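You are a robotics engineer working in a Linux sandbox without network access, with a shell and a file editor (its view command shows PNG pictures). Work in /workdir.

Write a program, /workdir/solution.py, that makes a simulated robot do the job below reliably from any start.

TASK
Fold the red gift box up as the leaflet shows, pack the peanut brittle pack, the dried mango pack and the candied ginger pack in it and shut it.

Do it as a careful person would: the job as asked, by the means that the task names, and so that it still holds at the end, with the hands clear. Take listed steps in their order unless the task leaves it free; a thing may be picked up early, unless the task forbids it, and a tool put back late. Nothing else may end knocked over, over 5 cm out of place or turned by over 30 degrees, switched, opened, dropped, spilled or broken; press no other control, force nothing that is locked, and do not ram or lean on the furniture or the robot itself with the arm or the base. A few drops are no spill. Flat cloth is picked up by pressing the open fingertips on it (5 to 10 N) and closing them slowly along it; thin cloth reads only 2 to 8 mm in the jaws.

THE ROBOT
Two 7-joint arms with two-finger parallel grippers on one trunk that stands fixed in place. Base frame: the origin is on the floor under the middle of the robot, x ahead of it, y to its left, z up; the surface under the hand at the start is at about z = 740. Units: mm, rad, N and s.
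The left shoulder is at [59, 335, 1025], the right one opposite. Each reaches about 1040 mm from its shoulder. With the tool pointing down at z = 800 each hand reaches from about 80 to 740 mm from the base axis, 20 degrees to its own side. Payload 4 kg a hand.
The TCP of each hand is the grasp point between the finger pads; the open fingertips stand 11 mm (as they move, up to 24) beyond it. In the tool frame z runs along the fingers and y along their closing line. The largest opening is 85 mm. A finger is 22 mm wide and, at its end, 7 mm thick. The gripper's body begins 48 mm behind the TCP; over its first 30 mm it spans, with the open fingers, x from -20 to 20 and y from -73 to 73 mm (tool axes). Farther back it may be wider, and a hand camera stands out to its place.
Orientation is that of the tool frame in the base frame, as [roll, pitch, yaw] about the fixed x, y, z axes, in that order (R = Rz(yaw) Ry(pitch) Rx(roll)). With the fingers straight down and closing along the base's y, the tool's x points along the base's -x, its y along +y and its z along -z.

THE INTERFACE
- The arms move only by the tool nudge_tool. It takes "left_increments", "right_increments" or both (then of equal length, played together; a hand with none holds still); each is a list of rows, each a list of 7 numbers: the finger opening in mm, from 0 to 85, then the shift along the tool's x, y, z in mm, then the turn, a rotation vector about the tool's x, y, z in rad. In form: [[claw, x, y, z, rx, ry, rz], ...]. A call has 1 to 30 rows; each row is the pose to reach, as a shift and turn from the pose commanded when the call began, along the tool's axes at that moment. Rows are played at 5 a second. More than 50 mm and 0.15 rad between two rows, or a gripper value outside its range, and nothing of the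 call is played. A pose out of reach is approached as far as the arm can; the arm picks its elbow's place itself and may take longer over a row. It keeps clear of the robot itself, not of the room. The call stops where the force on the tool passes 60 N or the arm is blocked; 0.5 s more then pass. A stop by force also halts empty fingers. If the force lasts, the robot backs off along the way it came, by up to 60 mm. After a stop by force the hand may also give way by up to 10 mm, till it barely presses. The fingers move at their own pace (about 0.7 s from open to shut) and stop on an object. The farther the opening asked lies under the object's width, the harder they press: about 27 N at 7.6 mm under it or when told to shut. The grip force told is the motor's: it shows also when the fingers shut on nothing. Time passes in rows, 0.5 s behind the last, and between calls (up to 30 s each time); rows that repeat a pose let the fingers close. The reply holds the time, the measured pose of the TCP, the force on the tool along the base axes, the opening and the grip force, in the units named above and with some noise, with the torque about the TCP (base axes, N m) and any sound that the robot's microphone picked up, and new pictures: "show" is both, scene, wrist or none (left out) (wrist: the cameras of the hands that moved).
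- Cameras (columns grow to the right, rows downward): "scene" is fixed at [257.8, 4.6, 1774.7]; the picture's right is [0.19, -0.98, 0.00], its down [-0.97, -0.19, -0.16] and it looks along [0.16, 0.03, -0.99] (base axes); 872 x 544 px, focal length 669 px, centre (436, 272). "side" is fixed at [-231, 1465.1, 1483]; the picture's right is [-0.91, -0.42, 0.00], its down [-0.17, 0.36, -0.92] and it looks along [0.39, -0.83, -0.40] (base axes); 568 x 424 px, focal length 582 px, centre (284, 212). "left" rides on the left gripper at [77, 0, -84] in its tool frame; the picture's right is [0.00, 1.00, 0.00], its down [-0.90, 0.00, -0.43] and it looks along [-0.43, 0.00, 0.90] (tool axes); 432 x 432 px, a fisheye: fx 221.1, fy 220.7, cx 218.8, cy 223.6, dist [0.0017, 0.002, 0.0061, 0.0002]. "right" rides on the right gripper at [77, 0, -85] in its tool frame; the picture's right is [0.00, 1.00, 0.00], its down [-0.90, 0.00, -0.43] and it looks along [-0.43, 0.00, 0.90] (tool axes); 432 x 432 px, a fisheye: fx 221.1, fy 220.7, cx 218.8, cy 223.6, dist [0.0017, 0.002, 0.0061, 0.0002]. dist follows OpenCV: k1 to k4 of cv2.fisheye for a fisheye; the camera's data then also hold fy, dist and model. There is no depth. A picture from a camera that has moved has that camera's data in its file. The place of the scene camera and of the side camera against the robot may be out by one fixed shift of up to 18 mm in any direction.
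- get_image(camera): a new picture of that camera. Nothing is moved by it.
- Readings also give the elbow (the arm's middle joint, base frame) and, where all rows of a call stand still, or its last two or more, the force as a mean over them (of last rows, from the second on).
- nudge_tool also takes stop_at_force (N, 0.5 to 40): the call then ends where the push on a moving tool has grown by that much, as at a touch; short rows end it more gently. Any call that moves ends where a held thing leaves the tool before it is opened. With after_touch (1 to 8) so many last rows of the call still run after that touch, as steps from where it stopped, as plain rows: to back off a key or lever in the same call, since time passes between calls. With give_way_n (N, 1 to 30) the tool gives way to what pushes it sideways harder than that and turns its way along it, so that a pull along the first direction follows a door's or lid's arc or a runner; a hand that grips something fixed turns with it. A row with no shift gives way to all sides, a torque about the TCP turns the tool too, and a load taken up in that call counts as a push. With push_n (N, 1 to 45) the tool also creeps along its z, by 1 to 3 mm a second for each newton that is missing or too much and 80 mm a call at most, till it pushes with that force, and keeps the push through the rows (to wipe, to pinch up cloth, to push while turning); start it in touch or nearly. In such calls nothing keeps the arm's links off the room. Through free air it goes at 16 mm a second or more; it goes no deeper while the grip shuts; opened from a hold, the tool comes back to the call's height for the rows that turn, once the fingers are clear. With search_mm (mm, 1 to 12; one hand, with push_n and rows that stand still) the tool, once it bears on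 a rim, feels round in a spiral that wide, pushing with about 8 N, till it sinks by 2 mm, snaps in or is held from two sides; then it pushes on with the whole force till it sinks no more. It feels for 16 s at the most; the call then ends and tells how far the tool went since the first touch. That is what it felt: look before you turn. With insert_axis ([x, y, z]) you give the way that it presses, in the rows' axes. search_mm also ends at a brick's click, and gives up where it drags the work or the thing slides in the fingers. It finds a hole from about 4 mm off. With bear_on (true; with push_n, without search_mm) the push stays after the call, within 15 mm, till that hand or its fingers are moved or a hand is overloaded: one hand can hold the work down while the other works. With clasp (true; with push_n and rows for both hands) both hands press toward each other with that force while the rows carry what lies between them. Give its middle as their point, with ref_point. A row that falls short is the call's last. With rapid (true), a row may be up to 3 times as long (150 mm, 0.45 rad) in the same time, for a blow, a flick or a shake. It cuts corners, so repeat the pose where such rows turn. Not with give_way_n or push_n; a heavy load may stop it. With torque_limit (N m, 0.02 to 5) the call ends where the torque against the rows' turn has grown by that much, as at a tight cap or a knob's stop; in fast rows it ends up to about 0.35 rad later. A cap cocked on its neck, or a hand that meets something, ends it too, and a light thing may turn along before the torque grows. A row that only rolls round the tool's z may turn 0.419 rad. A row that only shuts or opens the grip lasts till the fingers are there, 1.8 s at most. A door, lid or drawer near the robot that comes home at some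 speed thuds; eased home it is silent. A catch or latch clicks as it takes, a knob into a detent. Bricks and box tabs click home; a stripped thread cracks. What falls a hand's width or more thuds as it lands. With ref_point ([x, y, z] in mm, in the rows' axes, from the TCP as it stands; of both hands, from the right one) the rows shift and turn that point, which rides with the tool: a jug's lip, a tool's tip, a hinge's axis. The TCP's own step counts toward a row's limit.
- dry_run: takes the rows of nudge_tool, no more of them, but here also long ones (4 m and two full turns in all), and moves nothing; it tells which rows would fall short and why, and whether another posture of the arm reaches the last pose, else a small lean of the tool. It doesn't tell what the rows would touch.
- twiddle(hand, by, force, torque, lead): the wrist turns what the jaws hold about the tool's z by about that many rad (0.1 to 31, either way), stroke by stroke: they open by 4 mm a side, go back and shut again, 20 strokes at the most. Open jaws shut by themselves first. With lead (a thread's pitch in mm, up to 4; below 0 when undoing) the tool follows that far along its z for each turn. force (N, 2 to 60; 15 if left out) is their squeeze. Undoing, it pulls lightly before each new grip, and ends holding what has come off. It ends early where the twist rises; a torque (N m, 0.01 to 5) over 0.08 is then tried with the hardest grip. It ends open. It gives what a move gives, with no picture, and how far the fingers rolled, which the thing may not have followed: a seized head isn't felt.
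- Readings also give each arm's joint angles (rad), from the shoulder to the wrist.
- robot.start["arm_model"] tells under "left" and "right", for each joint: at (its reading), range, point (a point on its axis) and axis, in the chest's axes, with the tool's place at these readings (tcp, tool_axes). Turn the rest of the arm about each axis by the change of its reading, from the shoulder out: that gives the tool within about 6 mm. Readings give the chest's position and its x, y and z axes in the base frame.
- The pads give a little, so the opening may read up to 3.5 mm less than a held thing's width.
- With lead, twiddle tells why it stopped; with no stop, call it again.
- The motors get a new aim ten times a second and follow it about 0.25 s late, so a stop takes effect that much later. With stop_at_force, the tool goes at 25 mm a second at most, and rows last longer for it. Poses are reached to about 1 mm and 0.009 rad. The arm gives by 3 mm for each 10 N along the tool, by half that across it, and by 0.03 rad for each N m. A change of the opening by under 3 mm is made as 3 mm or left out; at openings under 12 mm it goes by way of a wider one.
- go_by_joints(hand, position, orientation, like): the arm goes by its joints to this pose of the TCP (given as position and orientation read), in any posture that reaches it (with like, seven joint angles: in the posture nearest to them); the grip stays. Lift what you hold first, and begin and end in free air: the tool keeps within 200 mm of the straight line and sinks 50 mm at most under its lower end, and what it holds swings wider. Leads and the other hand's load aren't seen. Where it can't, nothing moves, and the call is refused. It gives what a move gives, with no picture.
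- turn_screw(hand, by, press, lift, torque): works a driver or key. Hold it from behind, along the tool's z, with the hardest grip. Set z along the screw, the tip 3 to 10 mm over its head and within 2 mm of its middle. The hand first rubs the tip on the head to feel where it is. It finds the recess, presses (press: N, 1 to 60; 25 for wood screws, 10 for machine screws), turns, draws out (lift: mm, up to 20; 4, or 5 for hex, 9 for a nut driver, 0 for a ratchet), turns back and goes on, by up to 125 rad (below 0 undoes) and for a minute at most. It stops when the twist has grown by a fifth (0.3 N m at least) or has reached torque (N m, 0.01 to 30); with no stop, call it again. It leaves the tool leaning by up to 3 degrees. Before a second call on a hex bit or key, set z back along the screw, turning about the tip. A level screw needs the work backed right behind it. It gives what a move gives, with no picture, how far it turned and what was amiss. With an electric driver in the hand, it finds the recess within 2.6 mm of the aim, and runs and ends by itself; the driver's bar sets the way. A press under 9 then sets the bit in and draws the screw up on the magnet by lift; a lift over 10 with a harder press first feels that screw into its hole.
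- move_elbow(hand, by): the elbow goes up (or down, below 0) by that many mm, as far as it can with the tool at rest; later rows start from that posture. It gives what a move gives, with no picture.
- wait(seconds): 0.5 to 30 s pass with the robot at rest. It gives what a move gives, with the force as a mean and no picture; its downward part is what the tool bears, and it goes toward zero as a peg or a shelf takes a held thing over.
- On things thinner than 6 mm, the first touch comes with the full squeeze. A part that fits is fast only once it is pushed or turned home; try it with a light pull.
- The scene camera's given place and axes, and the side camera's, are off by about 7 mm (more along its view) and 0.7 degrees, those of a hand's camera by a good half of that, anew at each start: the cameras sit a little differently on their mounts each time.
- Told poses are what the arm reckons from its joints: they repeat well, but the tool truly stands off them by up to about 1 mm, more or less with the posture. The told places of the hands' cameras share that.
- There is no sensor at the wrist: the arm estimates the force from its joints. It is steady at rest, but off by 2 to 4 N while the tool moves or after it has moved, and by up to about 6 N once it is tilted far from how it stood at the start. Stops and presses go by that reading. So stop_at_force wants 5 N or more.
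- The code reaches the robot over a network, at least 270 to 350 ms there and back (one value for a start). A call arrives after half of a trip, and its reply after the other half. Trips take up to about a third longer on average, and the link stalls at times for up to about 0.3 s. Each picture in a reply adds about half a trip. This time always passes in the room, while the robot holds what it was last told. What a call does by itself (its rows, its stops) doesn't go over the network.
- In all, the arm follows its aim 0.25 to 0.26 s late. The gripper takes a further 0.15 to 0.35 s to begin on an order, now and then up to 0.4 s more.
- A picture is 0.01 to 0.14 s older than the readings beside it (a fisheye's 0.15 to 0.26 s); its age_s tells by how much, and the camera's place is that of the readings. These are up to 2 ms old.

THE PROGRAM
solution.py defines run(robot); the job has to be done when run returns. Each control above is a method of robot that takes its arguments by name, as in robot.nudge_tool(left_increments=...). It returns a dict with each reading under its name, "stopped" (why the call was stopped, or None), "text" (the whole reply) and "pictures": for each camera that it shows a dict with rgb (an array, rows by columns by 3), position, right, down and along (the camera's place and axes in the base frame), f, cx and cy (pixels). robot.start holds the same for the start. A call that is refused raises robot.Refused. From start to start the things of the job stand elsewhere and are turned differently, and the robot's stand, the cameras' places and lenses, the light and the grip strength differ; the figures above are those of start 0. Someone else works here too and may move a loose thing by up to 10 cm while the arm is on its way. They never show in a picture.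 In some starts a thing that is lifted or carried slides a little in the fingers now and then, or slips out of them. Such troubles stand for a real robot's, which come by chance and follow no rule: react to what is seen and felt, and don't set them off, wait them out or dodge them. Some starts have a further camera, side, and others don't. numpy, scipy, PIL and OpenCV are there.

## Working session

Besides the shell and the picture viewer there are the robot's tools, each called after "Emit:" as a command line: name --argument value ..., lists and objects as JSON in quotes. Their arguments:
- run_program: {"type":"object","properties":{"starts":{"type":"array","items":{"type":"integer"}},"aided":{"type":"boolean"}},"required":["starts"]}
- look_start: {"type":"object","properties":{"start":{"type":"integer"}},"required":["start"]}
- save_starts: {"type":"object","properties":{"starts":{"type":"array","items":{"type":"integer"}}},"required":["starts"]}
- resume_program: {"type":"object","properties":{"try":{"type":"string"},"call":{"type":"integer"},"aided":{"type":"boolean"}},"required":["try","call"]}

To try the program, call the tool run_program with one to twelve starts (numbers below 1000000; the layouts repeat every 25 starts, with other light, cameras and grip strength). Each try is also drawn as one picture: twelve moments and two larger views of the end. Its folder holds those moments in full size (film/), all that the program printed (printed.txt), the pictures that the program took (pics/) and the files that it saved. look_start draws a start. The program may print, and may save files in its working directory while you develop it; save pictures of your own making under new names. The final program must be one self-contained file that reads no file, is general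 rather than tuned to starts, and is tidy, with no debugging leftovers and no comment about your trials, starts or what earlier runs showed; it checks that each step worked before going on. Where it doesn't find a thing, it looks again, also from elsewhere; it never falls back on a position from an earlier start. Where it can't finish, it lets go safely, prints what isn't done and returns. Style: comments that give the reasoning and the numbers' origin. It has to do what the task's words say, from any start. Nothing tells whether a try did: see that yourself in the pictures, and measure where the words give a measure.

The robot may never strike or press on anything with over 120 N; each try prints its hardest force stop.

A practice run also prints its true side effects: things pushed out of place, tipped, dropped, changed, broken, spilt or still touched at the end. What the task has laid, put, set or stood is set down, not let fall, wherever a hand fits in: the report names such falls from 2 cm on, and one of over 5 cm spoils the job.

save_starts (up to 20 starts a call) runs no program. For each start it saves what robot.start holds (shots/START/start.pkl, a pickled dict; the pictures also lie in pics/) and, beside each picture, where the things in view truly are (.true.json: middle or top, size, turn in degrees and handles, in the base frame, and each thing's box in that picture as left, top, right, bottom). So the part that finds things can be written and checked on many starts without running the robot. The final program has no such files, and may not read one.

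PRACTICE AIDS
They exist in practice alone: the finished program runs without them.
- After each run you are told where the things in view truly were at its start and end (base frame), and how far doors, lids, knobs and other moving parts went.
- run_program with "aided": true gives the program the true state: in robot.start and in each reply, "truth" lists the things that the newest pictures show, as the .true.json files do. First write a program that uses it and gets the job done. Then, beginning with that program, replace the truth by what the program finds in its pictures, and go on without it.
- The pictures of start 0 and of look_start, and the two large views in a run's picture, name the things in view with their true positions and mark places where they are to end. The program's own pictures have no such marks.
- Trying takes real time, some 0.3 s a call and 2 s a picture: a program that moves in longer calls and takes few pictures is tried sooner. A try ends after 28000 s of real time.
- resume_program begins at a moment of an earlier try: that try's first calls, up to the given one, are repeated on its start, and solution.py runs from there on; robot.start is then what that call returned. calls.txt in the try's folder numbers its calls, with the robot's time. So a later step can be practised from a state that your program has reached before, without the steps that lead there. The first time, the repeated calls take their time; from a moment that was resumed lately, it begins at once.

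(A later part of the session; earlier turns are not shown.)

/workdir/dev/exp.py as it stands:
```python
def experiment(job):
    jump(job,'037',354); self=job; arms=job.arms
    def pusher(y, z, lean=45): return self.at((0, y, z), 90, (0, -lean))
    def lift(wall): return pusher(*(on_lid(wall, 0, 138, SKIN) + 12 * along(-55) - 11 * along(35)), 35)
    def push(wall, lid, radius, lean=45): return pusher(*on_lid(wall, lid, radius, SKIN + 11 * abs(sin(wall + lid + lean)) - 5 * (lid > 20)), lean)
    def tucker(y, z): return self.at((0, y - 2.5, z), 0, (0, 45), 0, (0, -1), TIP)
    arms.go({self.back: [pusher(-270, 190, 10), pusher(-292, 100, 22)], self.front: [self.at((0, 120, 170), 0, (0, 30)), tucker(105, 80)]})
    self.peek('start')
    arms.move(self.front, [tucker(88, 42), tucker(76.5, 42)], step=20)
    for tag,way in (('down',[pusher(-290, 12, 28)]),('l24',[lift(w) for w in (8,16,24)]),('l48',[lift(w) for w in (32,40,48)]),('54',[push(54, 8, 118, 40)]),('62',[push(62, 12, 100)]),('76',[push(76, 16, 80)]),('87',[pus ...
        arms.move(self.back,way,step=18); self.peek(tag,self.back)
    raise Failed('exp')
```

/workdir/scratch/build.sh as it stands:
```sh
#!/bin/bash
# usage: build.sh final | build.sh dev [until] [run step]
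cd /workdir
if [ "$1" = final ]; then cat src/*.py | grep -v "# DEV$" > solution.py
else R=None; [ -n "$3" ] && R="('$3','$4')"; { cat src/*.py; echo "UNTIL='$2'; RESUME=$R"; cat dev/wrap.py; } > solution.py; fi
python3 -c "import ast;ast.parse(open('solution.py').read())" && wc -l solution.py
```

```bash
cd /workdir; cat src/g_fold.py
```

```text
class Folding(Workplace):
    """The folds. A crease keeps about 0.6 of the angle that it was bent to beyond 12 degrees, and
    0.66 if it is held there for some seconds, so every fold is bent well past its angle."""

    def lift_edge(self, hand, pad, length, attempt, to=55):
        """Breaks a crease. The card lies too flat to get under, so a pad is pressed against its cut edge
        and takes it up by friction. pad(u, z): the pose that has the pad u out from the crease."""
        arms, out = self.arms, (pad(1, 0) - pad(0, 0))[:3] @ self.box.axes
        arms.move(hand, [pad(length + 8, 6), *[pad(length + 8, -0.5)] * 2, pad(length + 5, -1.5)], step=12)
        free, u = arms.force(hand), length - 10
        for _ in range(3):
            arms.move(hand, [pad(u, -2)] * 2, step=12)
            # The force that is read and the one that the arm's give tells are each some 3 N off.
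            push = ((arms.force(hand) - free) @ self.box.axes + STIFFNESS * self.lag(hand)) @ out / 2
            dbg('lift', hand, 'u %.0f F %.0f lag %.1f' % (length - u, (arms.force(hand) - free) @ self.box.axes @ out, self.lag(hand) @ out))  # DEV
            missing = 13 + 1.5 * attempt - push
            if missing < 1:
                break
            u -= min(missing / STIFFNESS + 0.5, 5)
        radius = length - self.lag(hand) @ out
        crease = u - radius                           # where the crease is by feel
        arms.move(hand, [pad(crease + radius * cos(a), radius * sin(a) - 2) for a in np.linspace(0, to, 12)[1:]])
        lifted = self.lag(hand) @ (out * cos(to) + UP * sin(to)) > 2.5      # the edge still bears on the pad
        arms.move(hand, [pad(crease + (length + 4) * cos(to * 0.7), length * sin(to * 0.75)),
                         pad(crease + length + 8, length * sin(to * 0.5)), pad(crease + length + 8, 4)], step=14)
        if not lifted:
            raise Upset('the edge slid off the pad')

    def pad(self, hinge, out, heading):
        """Poses for lift_edge. The hand leans outward so that its other jaw stays off the card."""
        return lambda u, z: self.at((*(hinge + out * u), z + 1), heading, out * 8, 36, out)

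    def fold_panel(self, name, hand, hinge, heading, spot, length, top, attempt, dwell=5, lean=0):
        """Bends a flat panel up and over to the angle top while the other hand holds the card at spot."""
        arms, hinge, out = self.arms, np.array(hinge, float), np.array(PANELS[name][2], float)
        pad = self.pad(hinge, out, heading)
        self.hold(HANDS[hand == 'left'], spot, [pad(length + 8, 130), pad(length + 8, 105)], -9 * out)
        arms.move(hand, [pad(length + 8, 15)])
        if self.box.angles[name] < 15:
            self.lift_edge(hand, pad, length, attempt)

        def finger(u, z):                             # the back of the shut fingers, facing the crease
            return self.at((*(hinge + out * u), z), heading, out * lean, 0, -out, TIP)

        def face(angle):
            return finger(*(along(angle) * (length - 9) + SKIN * along(angle - 90) + [0, SKIN]))

        def edge(angle, down=0):
            return finger(*(along(angle) * length + SKIN * along(angle - 90) + [down / 5 - 5, SKIN - down]))

        if name.endswith('side'):
            # From 127 degrees on, the ears meet the flat walls and have to be bent back: that takes
            # 15 N, for which the fingertips move out to the edge.
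            over = [face(100), face(110), face(120), (face(130) + edge(130)) / 2, edge(138), edge(149)]
            last = [edge(top), edge(top, 8), edge(top, 8)]
        else:
            over = [face(angle) for angle in np.linspace(100, top, 7)]
            last = over[-1:]
        low = 3 + 13 * sin(lean)
        under = [finger(length + 10, 32)] * 4 + [finger(length + 8, low), finger(length - 2, low)]
        up = [finger(*(along(a) * (length - 9 + max(3.5 - a / 10, 0)))) for a in (15, 25, 35, 45, 55, 65, 77, 90)]
        arms.move(hand, under + up + over + last, step=14)
        if 'wing' in name: self.peek('bent', hand)  # DEV
        arms.wait(dwell)
        # A crease has a band of friction. If it snaps back it sticks at the band's low end, so it is pushed
        # over a little once more, and let go slowly till it is 12 under where it will rest.
        back = [face(angle) for angle in (90, 104, 118, *np.linspace(108, 0.6 * (top - 12) - 12, 12))]
        if 'wing' in name: arms.move(hand, over[::-1], step=14); self.peek('at 100', hand); over = []  # DEV
        arms.move(hand, over[::-1] + back + [back[-1] + np.r_[self.box.axes @ (*out * 5, 45), 0, 0, 0, 0]], step=14)
        if 'wing' in name: self.peek('let go', hand)  # DEV

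    def fold_sides(self):
        for sx, end in ENDS.items():
            name = end + ' side'

            def act(attempt):
                self.make_room(4 if sx == 1 else 10)
                front, back = self.reach_for_side(sx, self.box.to_room((0, 0, 0)), self.box.axes)
                hand, sy = (self.front, 1) if front > back else (self.back, -1)
                self.fold_panel(name, hand, (sx * 91.5, sy * 25), sy * 90, (-sx * 20, -sy * 30), 48.2, 160, attempt)

            # Bending the side so far leaves its ears splayed outward.
            ears = {f'{end} {wall} ear': -40 for wall in ('front', 'back')}
            self.step('folding the ' + name, act, lambda _: self.box.angles[name] > 72,
                      {name: 83, **ears}, {name: 30})

    def fold_ears(self):
        """A finger sweeps each ear round its upright crease, to 150 degrees and slowly back."""
        for sy, wall, hand, holder, spot in ((-1, 'back', self.back, self.front, (20, 30)),
                                             (1, 'front', self.front, self.back, (0, -48))):
            names = {sx: f'{ENDS[sx]} {wall} ear' for sx in (sy, -sy)}

            def finger(sx, angle, z=12):
                # 44 out from the crease, and off the card by what the 22 x 18 fingertips measure that way
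                off = SKIN + 9 * abs(cos(angle)) + 11 * abs(sin(angle))
                x, y = [92.5, 70.8] + 44 * along(angle + 90) + off * along(angle)
                return self.at((sx * x, sy * y, z), 90 * sy, (-6 * sx, 12 * sy))

            def act(_):
                self.make_room()
                todo = [sx for sx in names if self.box.angles[names[sx]] < 50]
                self.hold(holder, spot, [finger(todo[0], -62, 120), finger(todo[0], -62, 90)], (0, -4 * sy))
                for sx in todo:
                    self.arms.move(hand, [finger(sx, -62, 90), finger(sx, -62)])
                    self.arms.move(hand, [finger(sx, a) for a in (*np.linspace(-62, 150, 16), 150)], step=25)
                    self.arms.wait(1)
                    self.arms.move(hand, [finger(sx, a) for a in np.linspace(150, 35, 8)] + [finger(sx, 35, 87)], step=30)

            self.step(f'folding the {wall} ears in', act, lambda _: all(self.box.angles[n] >= 50 for n in names.values()),
                      {**dict.fromkeys(names.values(), 82), 'far side': 88, 'near side': 88},
                      *[{name: 82} for name in names.values()])

    def raise_front_wall(self, attempt):
        """Pushed, the strip would only bend at its weakest crease. So its edge is lifted, pinched and pulled
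        up taut, which breaks the front wall's crease and leaves the strip standing at about 40 degrees."""
        arms, hand, pad = self.arms, self.front, self.pad(np.array([0, 125.5]), np.array([0, 1]), 0)
        self.make_room()
        self.hold(self.back, (0, -48), [pad(58, 120), pad(58, 90)], (0, -8))
        if self.box.angles['wall top'] + self.box.angles['inner wall'] < 13:
            arms.move(hand, [pad(58, 20)])
            self.lift_edge(hand, pad, 50, attempt, to=65)

        def jaws(wall, curl, opening=0, radius=28, back=(0, 0)):
            return self.at((0, *(on_inner_wall(wall, curl, radius) + back)), 0, (0, 90 - wall - curl), opening)

        arms.move(hand, [jaws(0, 40, 36, back=(30, 35))])
        arms.move(hand, [jaws(0, 40, 36, back=(28, 0)), jaws(0, 40, 36), *[jaws(0, 40)] * 5], step=12)
        self.peek('pinched', hand)  # DEV
        if arms.reply[hand + '_opening'] < 1.5:
            raise Upset('the inner wall is not in the fingers')
        arms.move(hand, [jaws(wall, 40 - wall / 4, radius=30) for wall in np.linspace(0, 80, 14)])
        self.peek('pulled', hand)  # DEV
        arms.wait(3)
        arms.move(hand, [jaws(wall, 20) for wall in np.linspace(76, 40, 7)]
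                  + [jaws(40, 20, opening) for opening in (10, 10, 30, 30)] + [jaws(40, 20, 30, 75)], step=20)

    def roll_inner_wall(self):
        """Brings the front wall upright and the inner wall down, till both stand between the jaws."""
        angles = self.box.angles

        def inner_jaw(wall, curl):
            lean, point = np.clip(180 - wall - curl, 0, 55), on_inner_wall(wall, curl, 38, SKIN)
            if wall + curl < 125:                     # still pushing with the jaw's back
                point += 7 * along(-lean)
            return self.at((35, *point), 0, (0, lean), 50 if wall + curl <= 180 else 77 - point[0], (0, -1))

        def outer_jaw(y, z, lean, opening):
            return self.at((35, y, z), 0, (0, lean), opening, (0, 1))

        if angles['wall top'] + angles['inner wall'] < 70:
            # The inner jaw pushes the strip up, then draws the inner wall over and down.
            way = [inner_jaw(40, 22) + np.r_[self.box.axes @ back, 0, 0, 0, 0] for back in ((0, 25, 25), (0, 12, -5))]
            way += [inner_jaw(45 + 10 * k, 25 + 3 * k) for k in range(5)]
            way += [inner_jaw(89, curl) for curl in (44, 52, 60, 70, 80, 90, 100, 110, 120, 120, 128, 128, 136, 136, 144, 144)]
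        elif angles['front wall'] < 80:
            # It has been down and has sprung open: the outer jaw pushes the wall up, the inner one swings down.
            way = [outer_jaw(*pose) for pose in ((135, 70, 50, 55), (122, 22, 50, 55), (77, 27, 50, 55), (77, 27, 30, 52),
                                                 (77, 26, 21, 48), (77, 25, 12, 44), (77, 24, 6, 38), (77, 23, 0, 33))]
        else:
            way = [outer_jaw(80, 80, 0, 40), outer_jaw(80, 23, 0, 40)]
        self.arms.move(self.front, way[:1])
        self.arms.move(self.front, way[1:] + [outer_jaw(76.5, 20, 0, opening) for opening in (27, 22, 17, 13) for _ in range(3)],
                       step=14)

    def click_tabs(self):
        """Pinched shut, the inner wall stands over its slots but too high. The other hand presses on the
        wall top with some 35 N, and as the pinch eases the wall slips down and its two tabs click home."""
        arms = self.arms

        def pinch(*openings, z=20):
            arms.move(self.front, [self.at((35, 70.6, z), opening=opening) for opening in openings for _ in range(4)])

        def presser(y, z):
            return self.at((-62, y, z), -90, (-8, -30))

        pinch(0)
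        self.peek('tight %.1f' % arms.reply[self.front + '_opening'], self.front)  # DEV
        arms.lift_off(TABLE + 80, [self.back])
        arms.move(self.back, [presser(-10, 100), presser(71, 80)])
        for attempt in range(3):
            if arms.clicks >= 2:
                break
            if attempt:                               # the tabs may stand on the base: draw them up, then in
                arms.move(self.back, [presser(71, 64)], step=10)
                pinch(0)
                pinch(0, z=23)
                pinch(0)
            self.press(self.back, lambda depth: presser(71, 57 - depth), 40)
            self.peek('pressed %.1f' % arms.reply[self.front + '_opening'], self.back)  # DEV
            pinch(12, 12, 15)
            self.peek('eased %.1f' % arms.reply[self.front + '_opening'], self.back)  # DEV
        arms.move(self.back, [presser(71, 64), presser(66, 85), presser(-30, 120)])
        # Wide open, or a wall that is not locked would wedge itself between the jaws and be carried along.
        arms.move(self.front, [self.at((35, y, z), 0, (0, 0), opening, (0, 1)) for y, z, opening in
                               ((80, 20, 24), (84, 20, 40), (90, 22, 65), (100, 24, 85), (104, 50, 85), (108, 90, 85))], step=8)

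    def fold_front_wall(self):
        self.step('raising the front wall', self.raise_front_wall, lambda _: self.box.angles['front wall'] > 25,
                  {'front wall': 40, 'wall top': 8, 'inner wall': 15}, {'front wall': 1, 'wall top': 5, 'inner wall': 18})
        self.arms.clicks = 0

        def act(_):
            self.make_room()
            self.hold(self.back, (0, -48), [self.at((35, 180, 140), 0, (0, 30), 50)], (0, -8))
            self.roll_inner_wall()
            self.click_tabs()

        def locked(attempts):
            """It stands by itself and has clicked; a wall that stays silent is pressed home three times over."""
            angles = self.box.angles
            stands = angles['front wall'] > 80 and angles['wall top'] + angles['inner wall'] > 140
            return stands and (self.arms.clicks >= 2 or attempts >= 3)

        square = {'front wall': 90, 'wall top': 83, 'inner wall': 97,
                  **{f'{end} {part}': 90 for end in ENDS.values() for part in ('side', 'front ear')}}
        self.step('locking the front wall', act, locked, square, {'front wall': 50, 'wall top': 50, 'inner wall': 55})
        self.box.angles.update(square)

    def fold_on_lid(self, name, hinge, heading, spot, length, top, dwell, lean, least):
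        def act(attempt):
            self.make_room()
            again = attempt > 0 and self.box.angles[name] > least - 15
            self.fold_panel(name, self.back, hinge, heading, spot, length, top + 5 * again, attempt, dwell + 3 * again, lean)

        # After three attempts a springy crease will take no more; 8 short of the mark still does.
        self.step('folding the ' + name, act, lambda attempts: self.box.angles[name] > least - 8 * (attempts > 2),
                  {name: least + 7}, {name: 35})

    def fold_flap(self):
        """The flap is left at about 70, short of square: its spring against the inner wall keeps the lid shut."""
        self.fold_on_lid('flap', (0, -260.1), 0, (0, -148), 39, 133, 5, 15, 60)

    def fold_wings(self):
        """The wings are left just past square, to pass inside the sides."""
        for sx, end in ENDS.items():
            self.fold_on_lid(end + ' wing', (sx * 87, -192), -90, (-sx * 50, -190), 40, 170, 2, 0, 89)
```

```bash
cd /workdir; cat src/h_pack.py src/i_lid.py; cat dev/wrap.py
```

```text
class Packing(Folding):
    """Sets the packs side by side into the open box, with the right hand."""
    CARRY = 61                    # a carried pack's underside: just over the walls, so that it cannot fall far
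    ROW = -7                      # the packs' y: 10 from the back ears and 11 from where the flap swings in
    DEPTH = 14                    # how far down a pack's sides the fingertips go
    SQUEEZE = 3                   # so much under its width holds a pack well and does not crush it
    load = None                   # the pack that the right hand has closed on

    def views_over(self, hand, spot):
        """Two views from 110 mm apart, which tell how high a pack lies."""
        views = []
        for side in (55, -55):
            self.arms.move(hand, [np.array([spot[0] - 77, spot[1] + side, 930, 0, 0, 0, 60])] * 2)
            views.append(self.arms.view(hand))
        return views

    def left_away(self):
        away = np.array([self.box.pose[0] - 80, self.box.pose[1] + 290, 930, 0, 0, 0, 60])
        if np.abs(self.arms.aim['left'] - away).max() > 5:
            self.arms.move('left', [away])

    def lies_well(self, pack):
        """Whether a pack lies flat and square in the box, clear of where the flap comes down."""
        x, y, z = self.box.from_room(pack.top)
        return z < pack.HEIGHT + 12 and abs(wrap(pack.yaw - self.box.pose[2] - 90, 180)) < 10 and abs(x) < 70 and y < self.ROW + 12

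    def in_box(self, points):
        return np.abs(self.box.from_room(points)[..., :2]).max(-1) < 115

    def take_stock(self):
        """Returns the x of the packs that are in place, and the others with the views that show them."""
        arms, middle = self.arms, self.box.to_room((0, 0, 0))
        board = middle + [0, -470, 0] if self.board is None else self.board
        arms.lift_off(TABLE + 105)
        arms.move('right', [np.array([board[0] - 77, board[1] + 55, 930, 0, 0, 0, 60])])
        views = self.views_over('left', middle)
        self.look(views=views)
        inside = [pack for pack in find_packs(views) if self.in_box(pack.top)]
        inside += find_tumbled(views, self.in_box, inside)[:3 - len(inside)]
        placed = sorted(self.box.from_room(pack.top)[0] for pack in inside if self.lies_well(pack))
        loose, searched = [(pack, views) for pack in inside if not self.lies_well(pack)], []
        if loose:                                     # it takes up room that another pack would need
            return placed, loose
        # A pack that has slipped lies somewhere between the board and the box.
        for spot in (board, (board + middle) / 2, board + [-60, -110, 0], board + [50, 0, 0]):
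            if len(placed + loose) >= 3:
                break
            self.left_away()
            searched.append(self.views_over('right', spot))
            loose += [(pack, searched[-1]) for pack in find_packs(searched[-1])
                      if (np.linalg.norm(pack.top - board) < 200 or self.table.clearance(pack.top) > 0)
                      and all(np.linalg.norm(pack.top - other.top) > 17 for other in inside + [p for p, _ in loose])]
        if not loose:                                 # then the missing one shows no label
            loose = [(pack, views) for views in searched for pack in
                     find_tumbled(views, lambda points: (self.table.clearance(points) > 0) & ~self.in_box(points), [])]
            return placed, sorted(loose, key=lambda found: -found[0].score)[:1]
        return placed, sorted(loose, key=lambda found: -found[0].score)[:3 - len(placed)]

    def make_place(self, placed, pack):
        """The x for the next pack. The wings come down at 80 to 88 from the middle, so the packs should lie
        within 55 of it. The jaws need 18 beside a pack as they open; so the box is filled from one side,
        and the gap that the jaws have left is closed by a push."""
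        if len(placed) == 2 and placed[1] - placed[0] > 106:
            return np.mean(placed)
        side = 1 if sum(placed) >= 0 else -1
        if placed:
            last, wanted = min(side * x for x in placed), (46, 9)[len(placed) - 1]
            if last < wanted - 5:
                def finger(x, z):                     # at the height of a pack's top its back is 14 from its middle
                    return self.at((side * (x - 14), self.ROW, z), 90 * self.box.mirror, (side * 6, 0))

                behind = max(last - Pack.WIDTH / 2 - 6, -60)
                self.arms.move('left', [finger(behind, 110), finger(behind, 34), finger(behind, 34)])
                self.arms.move('left', [finger(behind, 10)], stop_at_force=10)
                end = finger(wanted - Pack.WIDTH / 2, 10)
                self.arms.move('left', [end, end, finger(wanted - 30, 12), finger(wanted - 30, 110)], step=12)
        # A pack on its edge stays near the others, so that it would still clear the wing if it fell over.
        return side * (46, -14, -30 if isinstance(pack, OnEdge) else -53)[len(placed)]

    def grip_pose(self, top, heading, lean, opening, roll=0):
        """The pose that holds a pack by its long sides. The hand leans along the pack; roll tips the pack
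        itself about its length, toward the box frame's x."""
        axes = turn(self.box.axes[:, 0] @ [[0, 1, 0], [-1, 0, 0], [0, 0, 0]], roll)
        return tip_pose(top - axes @ [0, 0, self.DEPTH], heading, along(heading) * lean + self.box.axes[:2, 0] * roll, opening)

    def choose_grip(self, pack, x):
        """Headings at the pack and in the box, and the lean, with which the arm reaches both."""
        def merit(grip):
            start, end, lean = grip
            wrists = [top + 320 * np.r_[along(heading) * sin(lean), cos(lean)] + [0, 0, rise]
                      for top, heading in ((pack.top, start), (self.box.to_room((x, 0, 23)), end)) for rise in (0, 60)]
            return min(spare_reach('right', np.array(wrists)).min(), 35) - abs(lean) / 3 - abs(end - start) / 90

        def headings(yaw):                            # the right wrist rolls from -140 to 210
            return [h for h in wrap(yaw, 180) + np.array([-180, 0, 180]) if -125 < h < 150]

        return max(((start, end, lean) for start in headings(pack.yaw) for end in headings(self.box.pose[2] + 90)
                    for lean in (0, 12, -12, 22, -22)), key=merit)

    def holds_pack(self):
        return abs(self.arms.reply['right_opening'] - self.load.WIDTH) < self.SQUEEZE - 0.5

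    def pick(self, pack, views, heading, lean):
        """Takes a last look from right above, then grips the pack. Returns it as it was seen then."""
        arms, wide = self.arms, pack.WIDTH + 14
        above = self.grip_pose(pack.top + [0, 0, 70], heading, lean, wide)
        arms.move('right', [raised(above, 60), above, above])
        seen = pack.refitted([*views, arms.view('right')])
        if seen.score < 0.6 or np.linalg.norm(seen.top - pack.top) > 14:
            raise Upset('the pack is not where it was seen')
        heading += wrap(seen.yaw - heading, 180)
        arms.move('right', [self.grip_pose(seen.top + [0, 0, 25], heading, lean, wide)] * 2, step=25)
        arms.move('right', [self.grip_pose(seen.top, heading, lean, wide)], stop_at_force=10)
        self.load = seen
        arms.move('right', [self.grip_pose(seen.top, heading, lean, pack.WIDTH - self.SQUEEZE)] * 5)
        if not self.holds_pack():
            raise Upset('the pack is not in the fingers')
        return seen, heading

    def carry(self, pack, start, x, end, lean):
        """Straight to the box, over the flap and the wings, which are lower than the walls, and down into it."""
        arms, height, yaw, grip = self.arms, self.CARRY + pack.HEIGHT, self.box.pose[2], pack.WIDTH - self.SQUEEZE
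        # Next to a side the hand leans inward, or its knuckle would meet the wall.
        roll = -np.sign(x) * np.clip(abs(x) - 41, 0, 12)
        first = np.r_[pack.top[:2], max(TABLE + height, pack.top[2] + 25)]
        last = self.box.to_room((x, self.ROW, height + abs(roll) / 3))
        way = [self.grip_pose(first + (last - first) * part, start + (end - start) * part, lean, grip, roll * part ** 2)
               for part in np.linspace(0, 1, 9)]
        arms.move('right', way[:1], step=15, carrying=True)
        arms.move('right', way[1:] + way[-1:], step=40, carrying=True)
        if not self.holds_pack():
            raise Upset('the pack has slipped out')
        # The pack may have slid in the fingers on the way, and the box may have been moved.
        views = [arms.view(hand) for hand in HANDS]
        seen = type(pack)(last, end, [roll * np.sign(self.box.axes[:2, 0] @ along(end - 90)), 0]).fitted(views[1:])
        slid = np.clip((seen.top - last)[:2] @ along(end), -25, 25) * (seen.score > 0.55)
        dbg('slid %.2f' % seen.score, seen.top - last, seen.tilt)  # DEV
        self.look(views=views)
        end += self.box.pose[2] - yaw

        def over(z):
            return self.grip_pose(self.box.to_room((x, self.ROW, z)) - np.r_[slid * along(end), 0], end, lean, grip, roll)

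        arms.move('right', [over(last[2] - TABLE)], carrying=True)
        try:
            arms.move('right', [over(2 * SKIN + pack.HEIGHT + 21 * sin(abs(roll)) + 1)], carrying=True, stop_at_force=8)
        except Upset as upset:                        # it has touched down early, or slipped
            print(f'setting a pack down: {upset}')
        pose = arms.aim['right']
        let_go, self.load = np.r_[pose[:6], pack.WIDTH + 5], None
        out = let_go - np.r_[attitude(pose[3], pose[4:6])[:, 2] * 65, 0, 0, 0, 0]
        arms.move('right', [let_go] * 5 + [out], step=15)

    def pack(self):
        for _ in range(10):
            try:
                self.make_room(25)
                placed, loose = self.take_stock()
                dbg('placed', np.array(placed), [(self.box.from_room(p.top).round(), round(p.score, 2)) for p, _ in loose])  # DEV
                if len(placed) >= 3:
                    print('placed', np.array(placed))  # DEV
                    return
                if not loose:
                    raise Upset('no pack was found')
                # A pack that lies on top of another goes first. Else they are taken as the task names them:
                # the peanut brittle lies farthest from the ginger, which has the palest wrapper.
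                palest = max((pack for pack, _ in loose), key=lambda pack: pack.paleness)
                pack, views = max(loose, key=lambda found: (found[0].top[2] > TABLE + 38,
                                                            np.linalg.norm(found[0].top - palest.top)))
                x = self.make_place(placed, pack)
                self.left_away()
                start, end, lean = self.choose_grip(pack, x)
                pack, start = self.pick(pack, views, start, lean)
                self.carry(pack, start, x, end, lean)
            except Upset as upset:
                print(f'packing: {upset}')
                self.put_down()
        raise Failed('packing')

    def put_down(self):
        """After an upset: whatever the right hand holds is lowered till it touches, and let go."""
        if self.load:
            arms = self.arms
            pose = np.r_[arms.measured('right')[:6], arms.aim['right'][6]]
            if self.holds_pack():
                with suppress(Upset):                 # the touch ends the move
                    arms.move('right', [raised(pose, TABLE + self.load.HEIGHT + 6 - pose[2])], carrying=True, stop_at_force=8)
            wide, self.load = self.load.WIDTH + 10, None
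            arms.move('right', [np.r_[arms.aim['right'][:6], wide]] * 4)


class Job(Packing):
    """The lid, and the whole job."""

    def lid_rise(self):
        """The angle at which the lid's end stands, as seen from the back wall's crease."""
        return self.box.angles['back wall'] + 0.74 * self.box.angles['lid']

    def on_flap(self, rise, lean, opening=0, up=14, pull=0):
        """The pose for holding the flap, with the fingertips up from its crease."""
        return self.at((0, *(on_lid(rise, 0, 137.9 + pull) + up * along(90 - lean))), 0, (0, lean), opening)

    def way_to_flap(self, *heights):
        """The flap leans outward by 20 to 30; the open jaws leave room for what the hand leans less."""
        return [self.on_flap(self.lid_rise(), -10, 50, up) for up in heights]

    def pinch_flap(self, hand):
        self.arms.move(hand, self.way_to_flap(14) + [self.on_flap(self.lid_rise(), -10)] * 6, step=25)
        if self.arms.reply[hand + '_opening'] < 1.5:
            raise Upset('the flap is not in the fingers')

    def let_go_flap(self, hand, lean):
        self.arms.move(hand, [self.on_flap(16, lean, opening) for opening in (0, 8, 8, 15, 15, 30, 30, 60, 60)]
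                       + [self.on_flap(16, lean, 60, 80)], step=25)

    def raise_back_wall(self, _):
        """Pushed from behind, the lid would bend at its own crease first and its wings would meet the
        ears. So the back wall's crease is broken beforehand, by pulling the lid up taut by its flap."""
        arms, hand = self.arms, self.back
        self.make_room(20)
        self.hold(self.front, (0, -15), self.way_to_flap(120, 70), height=23, force=12)
        self.pinch_flap(hand)
        arms.move(hand, [self.on_flap(rise, -5, pull=3) for rise in np.linspace(self.lid_rise(), 88, 15)], step=25)
        self.peek('lifted', hand)  # DEV
        arms.wait(5)
        arms.move(hand, [self.on_flap(rise, np.interp(rise, [20, 84], [-15, -5])) for rise in np.linspace(84, 20, 11)], step=25)
        self.let_go_flap(hand, -15)

    def refold_flap(self, _):
        """The pull has bent the flap straight. Pinning the lid down would undo the back wall's fold, so the flap
        is gripped and tipped over to 130. The hand has to lean far for that, which only the left one can."""
        arms, ends = self.arms, self.box.to_room([(0, 0, 0), (0, -255, 0)])
        arms.go({'left': self.way_to_flap(120, 70), 'right': [np.array([400, ends[:, 1].min() - 380, 980, 0, 0, 0, 0])]})
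        self.check_unmoved()
        self.pinch_flap('left')
        arms.move('left', [self.on_flap(*pose) for pose in np.linspace((self.lid_rise(), -10), (14, 54), 12)])
        self.peek('refolded', 'left')  # DEV
        arms.wait(4)
        arms.move('left', [self.on_flap(15, lean) for lean in np.linspace(46, 2, 7)])
        self.let_go_flap('left', 0)

    def shut_lid(self):
        """The back finger pushes the lid over. The front finger first keeps the box from sliding, then guides
        the flap in behind the inner wall."""
        arms = self.arms

        def pusher(y, z, lean=45):                    # side on, so that its knuckles stay off the table
            return self.at((0, y, z), 90, (0, -lean))

        def lift(wall):                               # the fingers' side, 12 above their tips, under the lid's end
            return pusher(*(on_lid(wall, 0, 138, SKIN) + 12 * along(-55) - 11 * along(35)), 35)

        def push(wall, lid, radius, lean=45):         # the fingers are 22 wide, and the arm gives by about 5
            return pusher(*on_lid(wall, lid, radius, SKIN + 11 * abs(sin(wall + lid + lean)) - 5 * (lid > 20)), lean)

        def tucker(y, z):                             # (y, z) of the fingertip's corner
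            return self.at((0, y - 2.5, z), 0, (0, 45), 0, (0, -1), TIP)

        sprung = self.box.angles['lid'] >= 30
        arms.go({self.back: [pusher(-270, 190, 10), pusher(-200 if sprung else -292, 100, 22)],
                 self.front: [self.at((0, 120, 170), 0, (0, 30)), tucker(105, 80)]})
        self.check_unmoved()
        arms.move(self.front, [tucker(88, 42), tucker(76.5, 42)], step=20)
        if sprung:
            # It has been shut and has sprung open. The lid's crease is soft now, so the back wall itself is pushed.
            way = [pusher(-180, 30), pusher(-140, 16, 50)]
            way += [pusher(*on_lid(wall, 0, -12, SKIN + 11 * abs(sin(wall + 50)) - 3), 50) for wall in (40, 55, 70, 80, 90)]
            way += [pusher(-81, 50), push(90, 45, 8), push(90, 55, 20), push(90, 60, 40)]
        else:
            way = [pusher(-290, 12, 28)] + [lift(wall) for wall in (8, 16, 24, 32, 40, 48)]
            way += [push(54, 8, 118, 40), push(62, 12, 100), push(76, 16, 80), push(87, 22, 65), push(89, 35, 58), push(89, 48, 55)]
        if not sprung: arms.move(self.back, way[:7], step=18); self.peek('bw 48'); arms.move(self.back, way[7:10], step=18); self.peek('bw 76'); way = way[10:]  # DEV
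        arms.move(self.back, way + [push(90, 58, 55), push(90, 64, 55, 40)], step=18)
        self.box.angles.update({f'{end} back ear': 88 for end in ENDS.values()})
        self.peek('lid 66')  # DEV
        # Sliding up the flap as it pushes, the finger's friction holds the lid up while the flap bends.
        arms.move(self.front, [tucker(100, 46), tucker(100, 84), tucker(70, 83), tucker(58, 85)], step=10)
        self.peek('tucked')  # DEV
        # The fingertip then stays just over the wall top and overhangs it, and the flap slides down past it.
        arms.go({self.back: [push(90, lid, 55, 40) for lid in (66, 68, 70, 72, 75, 78, 80, 82, 82)],
                 self.front: [tucker(*spot) for spot in ((58, 81), (58, 76), (58, 71), (58.5, 66), (59, 62), (60, 62),
                                                         (61, 62), (62, 62), (62, 62))]})
        self.peek('lowered')  # DEV
        arms.move(self.front, [tucker(72, 63), tucker(92, 63), tucker(92, 42), tucker(76.5, 42)], step=10)
        self.peek('entered')  # DEV
        arms.move(self.back, [push(90, lid, radius, 35) for lid, radius in
                              ((86, 55), (88, 55), (87, 70), (87, 95), (90, 95), (93, 95), (95, 95), (95, 95))], step=10)
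        self.peek('home')  # DEV
        arms.wait(5)
        arms.go({self.back: [push(90, lid, 95, 35) for lid in (92, 90, 88, 85, 82, 78, 72, 60)],
                 self.front: [tucker(76.5, 42)] * 5 + [tucker(85, 42), tucker(100, 50)]})

    def close_box(self):
        def act(_):
            if self.box.angles['lid'] < 30:
                self.step('raising the back wall', self.raise_back_wall, lambda _: self.lid_rise() > 9,
                          {'back wall': 22, 'lid': 0, 'flap': 38}, {'back wall': 0, 'lid': 0, 'flap': 65})
                self.step('folding the flap again', self.refold_flap, lambda _: self.box.angles['flap'] > 57,
                          {'back wall': 18, 'lid': 2, 'flap': 68}, {'back wall': 20, 'lid': 0, 'flap': 38})
            self.shut_lid()

        def shut(_):
            if self.box.angles['back wall'] + self.box.angles['lid'] < 160:
                return False
            self.stand_back(60, 170, 25)              # only from low down does a gap show over the walls
            self.look({'back wall': 89, 'lid': 91}, {'back wall': 87, 'lid': 82})
            return self.box.angles['back wall'] + self.box.angles['lid'] > 175

        self.step('shutting the lid', act, shut, {'back wall': 88, 'lid': 90, 'flap': 90},
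                  {'back wall': 84, 'lid': 72, 'flap': 90}, {'back wall': 78, 'lid': 55, 'flap': 65},
                  {'back wall': 52, 'lid': 50, 'flap': 60}, {'back wall': 18, 'lid': 5, 'flap': 65}, height=280)

    def steps(self):
        return (self.survey, self.fold_sides, self.fold_ears, self.fold_front_wall, self.fold_wings, self.fold_flap,
                self.pack, self.close_box)


def run(robot):
    job = Job(robot)
    todo = list(job.steps())
    try:
        while todo:
            todo[0]()
            todo.pop(0)
    except (Failed, Upset, robot.Refused) as reason:
        print(f'Stopped at {reason}. Not done:', ', '.join(step.__name__.replace('_', ' ') for step in todo))
        job.put_down()
        job.arms.lift_off(TABLE + 200)

# ================= dev wrapper =================
import builtins, os, pickle, time, traceback
np.set_printoptions(precision=1, suppress=True, linewidth=170)
def print(*a,**k):
    a=[re.sub('; the commanded.*|np.float64|array','',str(q)) for q in a]
    with open('log.txt','a') as f: builtins.print(*a,file=f,**k)
def dbg(*a):
    with open('dbg.txt','a') as f: builtins.print(*a,file=f)
SHORT={'far':'F','near':'N','side':'s','front':'f','back':'b','ear':'e','wall':'w','lid':'L','wing':'wg','flap':'fl','top':'t','inner':'i'}
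def short(n): return ''.join(SHORT.get(w,w) for w in n.split())
class Spy:
    def __init__(s,robot):
        s.r=robot; s.start=robot.start; s.Refused=robot.Refused; s.n=0; s.fresh={}; s.pics=[]; s.looks=[]; s.elbow=(0,''); s.clock=robot.start['clock']
    def __getattr__(s,name):
        f=getattr(s.r,name)
        def g(**k):
            r=f(**k); s.n+=1; s.clock=r.get('clock',s.clock)
            if r.get('pictures'):
                for t in r.get('truth',[]) or []: s.fresh[t['name'].replace('red gift box ','')]=t
                for c,p in r['pictures'].items(): s.pics.append(dict(n=s.n,cam=c,pic={**p,'rgb':cv2.imencode('.png',p['rgb'])[1]},truth=r.get('truth')))
            extra=[l for l in r['text'].split('\n') if l.startswith('heard') or 'out of reach' in l or 'leant' in l]
            who=[q.name for q in traceback.extract_stack() if q.name not in ('g','go','move','act','<lambda>')][-1]
            if 'left_elbow' in r: s.elbow=max(s.elbow,(r['left_elbow'][1],who))
            if extra: print('  TEXT c%d'%s.n,who,re.sub('approached as far as the arm can: row \\d+ |\\(1 is at the shoulder\\)','',' | '.join(extra))[:110])
            if r.get('stopped'):
                print('  STOP c%d'%s.n,who,r['stopped'][15:75])
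                if 'held thing' not in r['stopped']: dbg('STOP c%d'%s.n,r['text'])
            return r
        return g
def true_state(job):
    T=job.arms.robot.fresh; m=job.box.mirror; ang={}
    for k,t in T.items():
        if 'now' in t:
            n=k.replace('lid wing','wing').replace('lid flap','flap').replace('left','far' if m>0 else 'near').replace('right','near' if m>0 else 'far')
            ang[n]=t['now']
    pts=[]
    for n,p in (('left side',(91.5*m,0)),('right side',(-91.5*m,0)),('front wall',(0,74.1)),('back wall',(0,-74.1))):
        if n in T and 'pivot' in T[n]: pts.append((p,job.box.from_room(T[n]['pivot'])[:2]))
    e=None
    if len(pts)>=3:
        A=np.array([p[0] for p in pts],float); Bq=np.array([p[1] for p in pts],float); a=A-A.mean(0); q=Bq-Bq.mean(0)
        e=np.r_[Bq.mean(0)-A.mean(0),np.degrees(np.arctan2((a[:,0]*q[:,1]-a[:,1]*q[:,0]).sum(),(a*q).sum()))]
    elif 'red gift box' in T: e=job.box.from_room(T['red gift box']['centre'])[:2]
    return e,ang
_look=Workplace.look
def look(s,*o,**k):
    spy=s.arms.robot; V=k.get('views')
    if not V: spy.fresh={}; V=[s.arms.view(h) for h in HANDS]
    before=s.box.copy(); spy.looks.append(dict(n=spy.n,pose=before.pose,mirror=before.mirror,angles=before.angles,outcomes=o))
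    try: moved=_look(s,*o,views=V)
    except Upset: print('  LOOK FAILED c%d'%spy.n); raise
    e,ang=true_state(s); said=s.__dict__.setdefault('said',{}); out=[]
    for n in CREASES:
        a=s.box.angles[n]; t=ang.get(n)
        if abs(a-said.get(n,(0,0))[0])>6 or (t is not None and abs(t-said.get(n,(0,0))[1])>4):
            said[n]=(a,a if t is None else t); out.append('%s=%.0f'%(short(n),a)+('' if t is None else '/%.0f'%t))
    c=s.box.cost(V); line=' c%d t%.0f cost%.2f mv%.0f'%(spy.n,spy.clock,c,moved)+('' if e is None else ' e'+','.join('%.1f'%v for v in e))+' '+' '.join(out)
    dbg(line)
    if o or c>0.12 or moved>5 or (e is not None and np.abs(e).max()>2.5): print(line)
    return moved
Workplace.look=look
def peek(s,tag,hand=None):
    spy=s.arms.robot; spy.fresh={}
    for h in HANDS: spy.get_image(camera=h)
    e,ang=true_state(s); said=s.__dict__.setdefault('peeked',{}); out=[]
    for n,t in ang.items():
        if abs(t-said.get(n,0))>1.5: said[n]=t; out.append('%s=%.0f'%(short(n),t))
    print('  .',tag,'c%d'%spy.n,'e',e,'tilt',spy.fresh.get('red gift box',{}).get('tilt'),*[('F',(s.arms.force(h)@s.box.axes).round().astype(int).tolist(),s.lag(h).round().astype(int).tolist()) for h in ([hand] if hand else (s.front,s.back))],' '.join(out))
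Workplace.peek=peek
def checkpoint(job,name):
    spy=job.arms.robot
    st={k:v for k,v in job.__dict__.items() if k not in ('arms','box','table')}
    pickle.dump(dict(n=spy.n,st=st,box=job.box and (job.box.pose,job.box.mirror,job.box.angles),table=job.table and job.table.__dict__,aim=job.arms.aim,mounts=job.arms.mounts),open('ck_%s.pkl'%name,'wb'))
    with open('cks.txt','a') as f: builtins.print(name,spy.n,'t%.0f'%spy.clock,file=f)
_slide=Workplace.slide
def slide(s,change): print(' slide',s.box.pose,change,'slack %.0f'%s.slack(s.box.pose[None,:2],s.box.pose[2])[0]); _slide(s,change)
Workplace.slide=slide
def jump(job,run,call):
    """state after the look that ended at this call of that run"""
    no=re.search(r'start(\d+)',os.getcwd()).group(1); D=pickle.load(open('/workdir/runs/%s_start%s/data.pkl'%(run,no),'rb'))
    L=[l for l in D['looks'] if l['n']>call][0]; job.box=Box(*L['pose'],L['mirror'],L['angles']); job.arms.robot.n=call
    for h in HANDS: job.arms.aim[h][3]=job.box.pose[2]; job.arms.aim[h]=job.arms.measured(h); job.arms.aim[h][6]=0
def run(robot):
    spy=Spy(robot); job=Job(spy); steps=job.steps(); names=[f.__name__ for f in steps]; k=0
    if RESUME:
        no=re.search(r'start(\d+)',os.getcwd()).group(1)
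        d=pickle.load(open('/workdir/runs/%s_start%s/ck_%s.pkl'%(RESUME[0],no,RESUME[1]),'rb')); k=names.index(RESUME[1])
        job.__dict__.update(d['st']); job.box=Box(*d['box'][0],d['box'][1],d['box'][2]); job.table=TableMap.__new__(TableMap); job.table.__dict__.update(d['table'])
        job.arms.aim,job.arms.mounts,spy.n=d['aim'],d['mounts'],d['n']
        job.table.__dict__.setdefault('left_end',790)
    try:
        if 'experiment' in globals(): k=names.index(experiment(job))
        for f in steps[k:]:
            checkpoint(job,f.__name__)
            if f.__name__==UNTIL: break
            f()
            if f.__name__=='survey': print('box',job.box.pose,job.box.mirror,'board',job.board,'e',true_state(job)[0],'slack %.0f'%job.slack(job.box.pose[None,:2],job.box.pose[2])[0])
        else: print('DONE')
    except Exception as ex:
        print('FAILED',repr(ex)[:200]) if isinstance(ex,(Failed,Upset)) else print(traceback.format_exc()[-700:])
    print('end c%d t%.0f'%(spy.n,spy.clock),'elbow',spy.elbow,'end',job.table and job.table.left_end)
    pickle.dump(dict(pics=spy.pics,mounts=job.arms.mounts,looks=getattr(spy,'looks',[])),open('data.pkl','wb'))
```

```bash
cd /workdir; ls dev dev/exp.py 2>&1 | head -40; scratch/build.sh dev none; for s in 2 20 13; do timeout 500 python3 scratch/mock.py $s 2>&1 | tail -4; done; cat scratch/last.sh
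```

```text
dev/exp.py

dev:
e1.py
e2.py
e3.py
e4.py
e5.py
e6.py
e7.py
e8.py
exp.py
lib0.py
lib1.py
lib2.py
src_037
src_pre039
steps1.py
steps2.py
wrap.py
1474 solution.py
DONE
end c394 t691 elbow (0, '') end 785.0

t 691.0999999999997 {}
DONE
end c396 t699 elbow (0, '') end 686.0

t 698.6999999999996 {}
DONE
end c394 t682 elbow (0, '') end 590.0

t 681.8999999999999 {}
#!/bin/bash
n=$(ls /workdir/runs | tail -1 | cut -d_ -f1); for d in /workdir/runs/${n}_*; do echo "# $d"; grep -v -E "${2:-^$}" $d/log.txt | cut -c1-170 | awk '/out of reach/{if(++k>3)next}1' | head -${1:-40}; done
```

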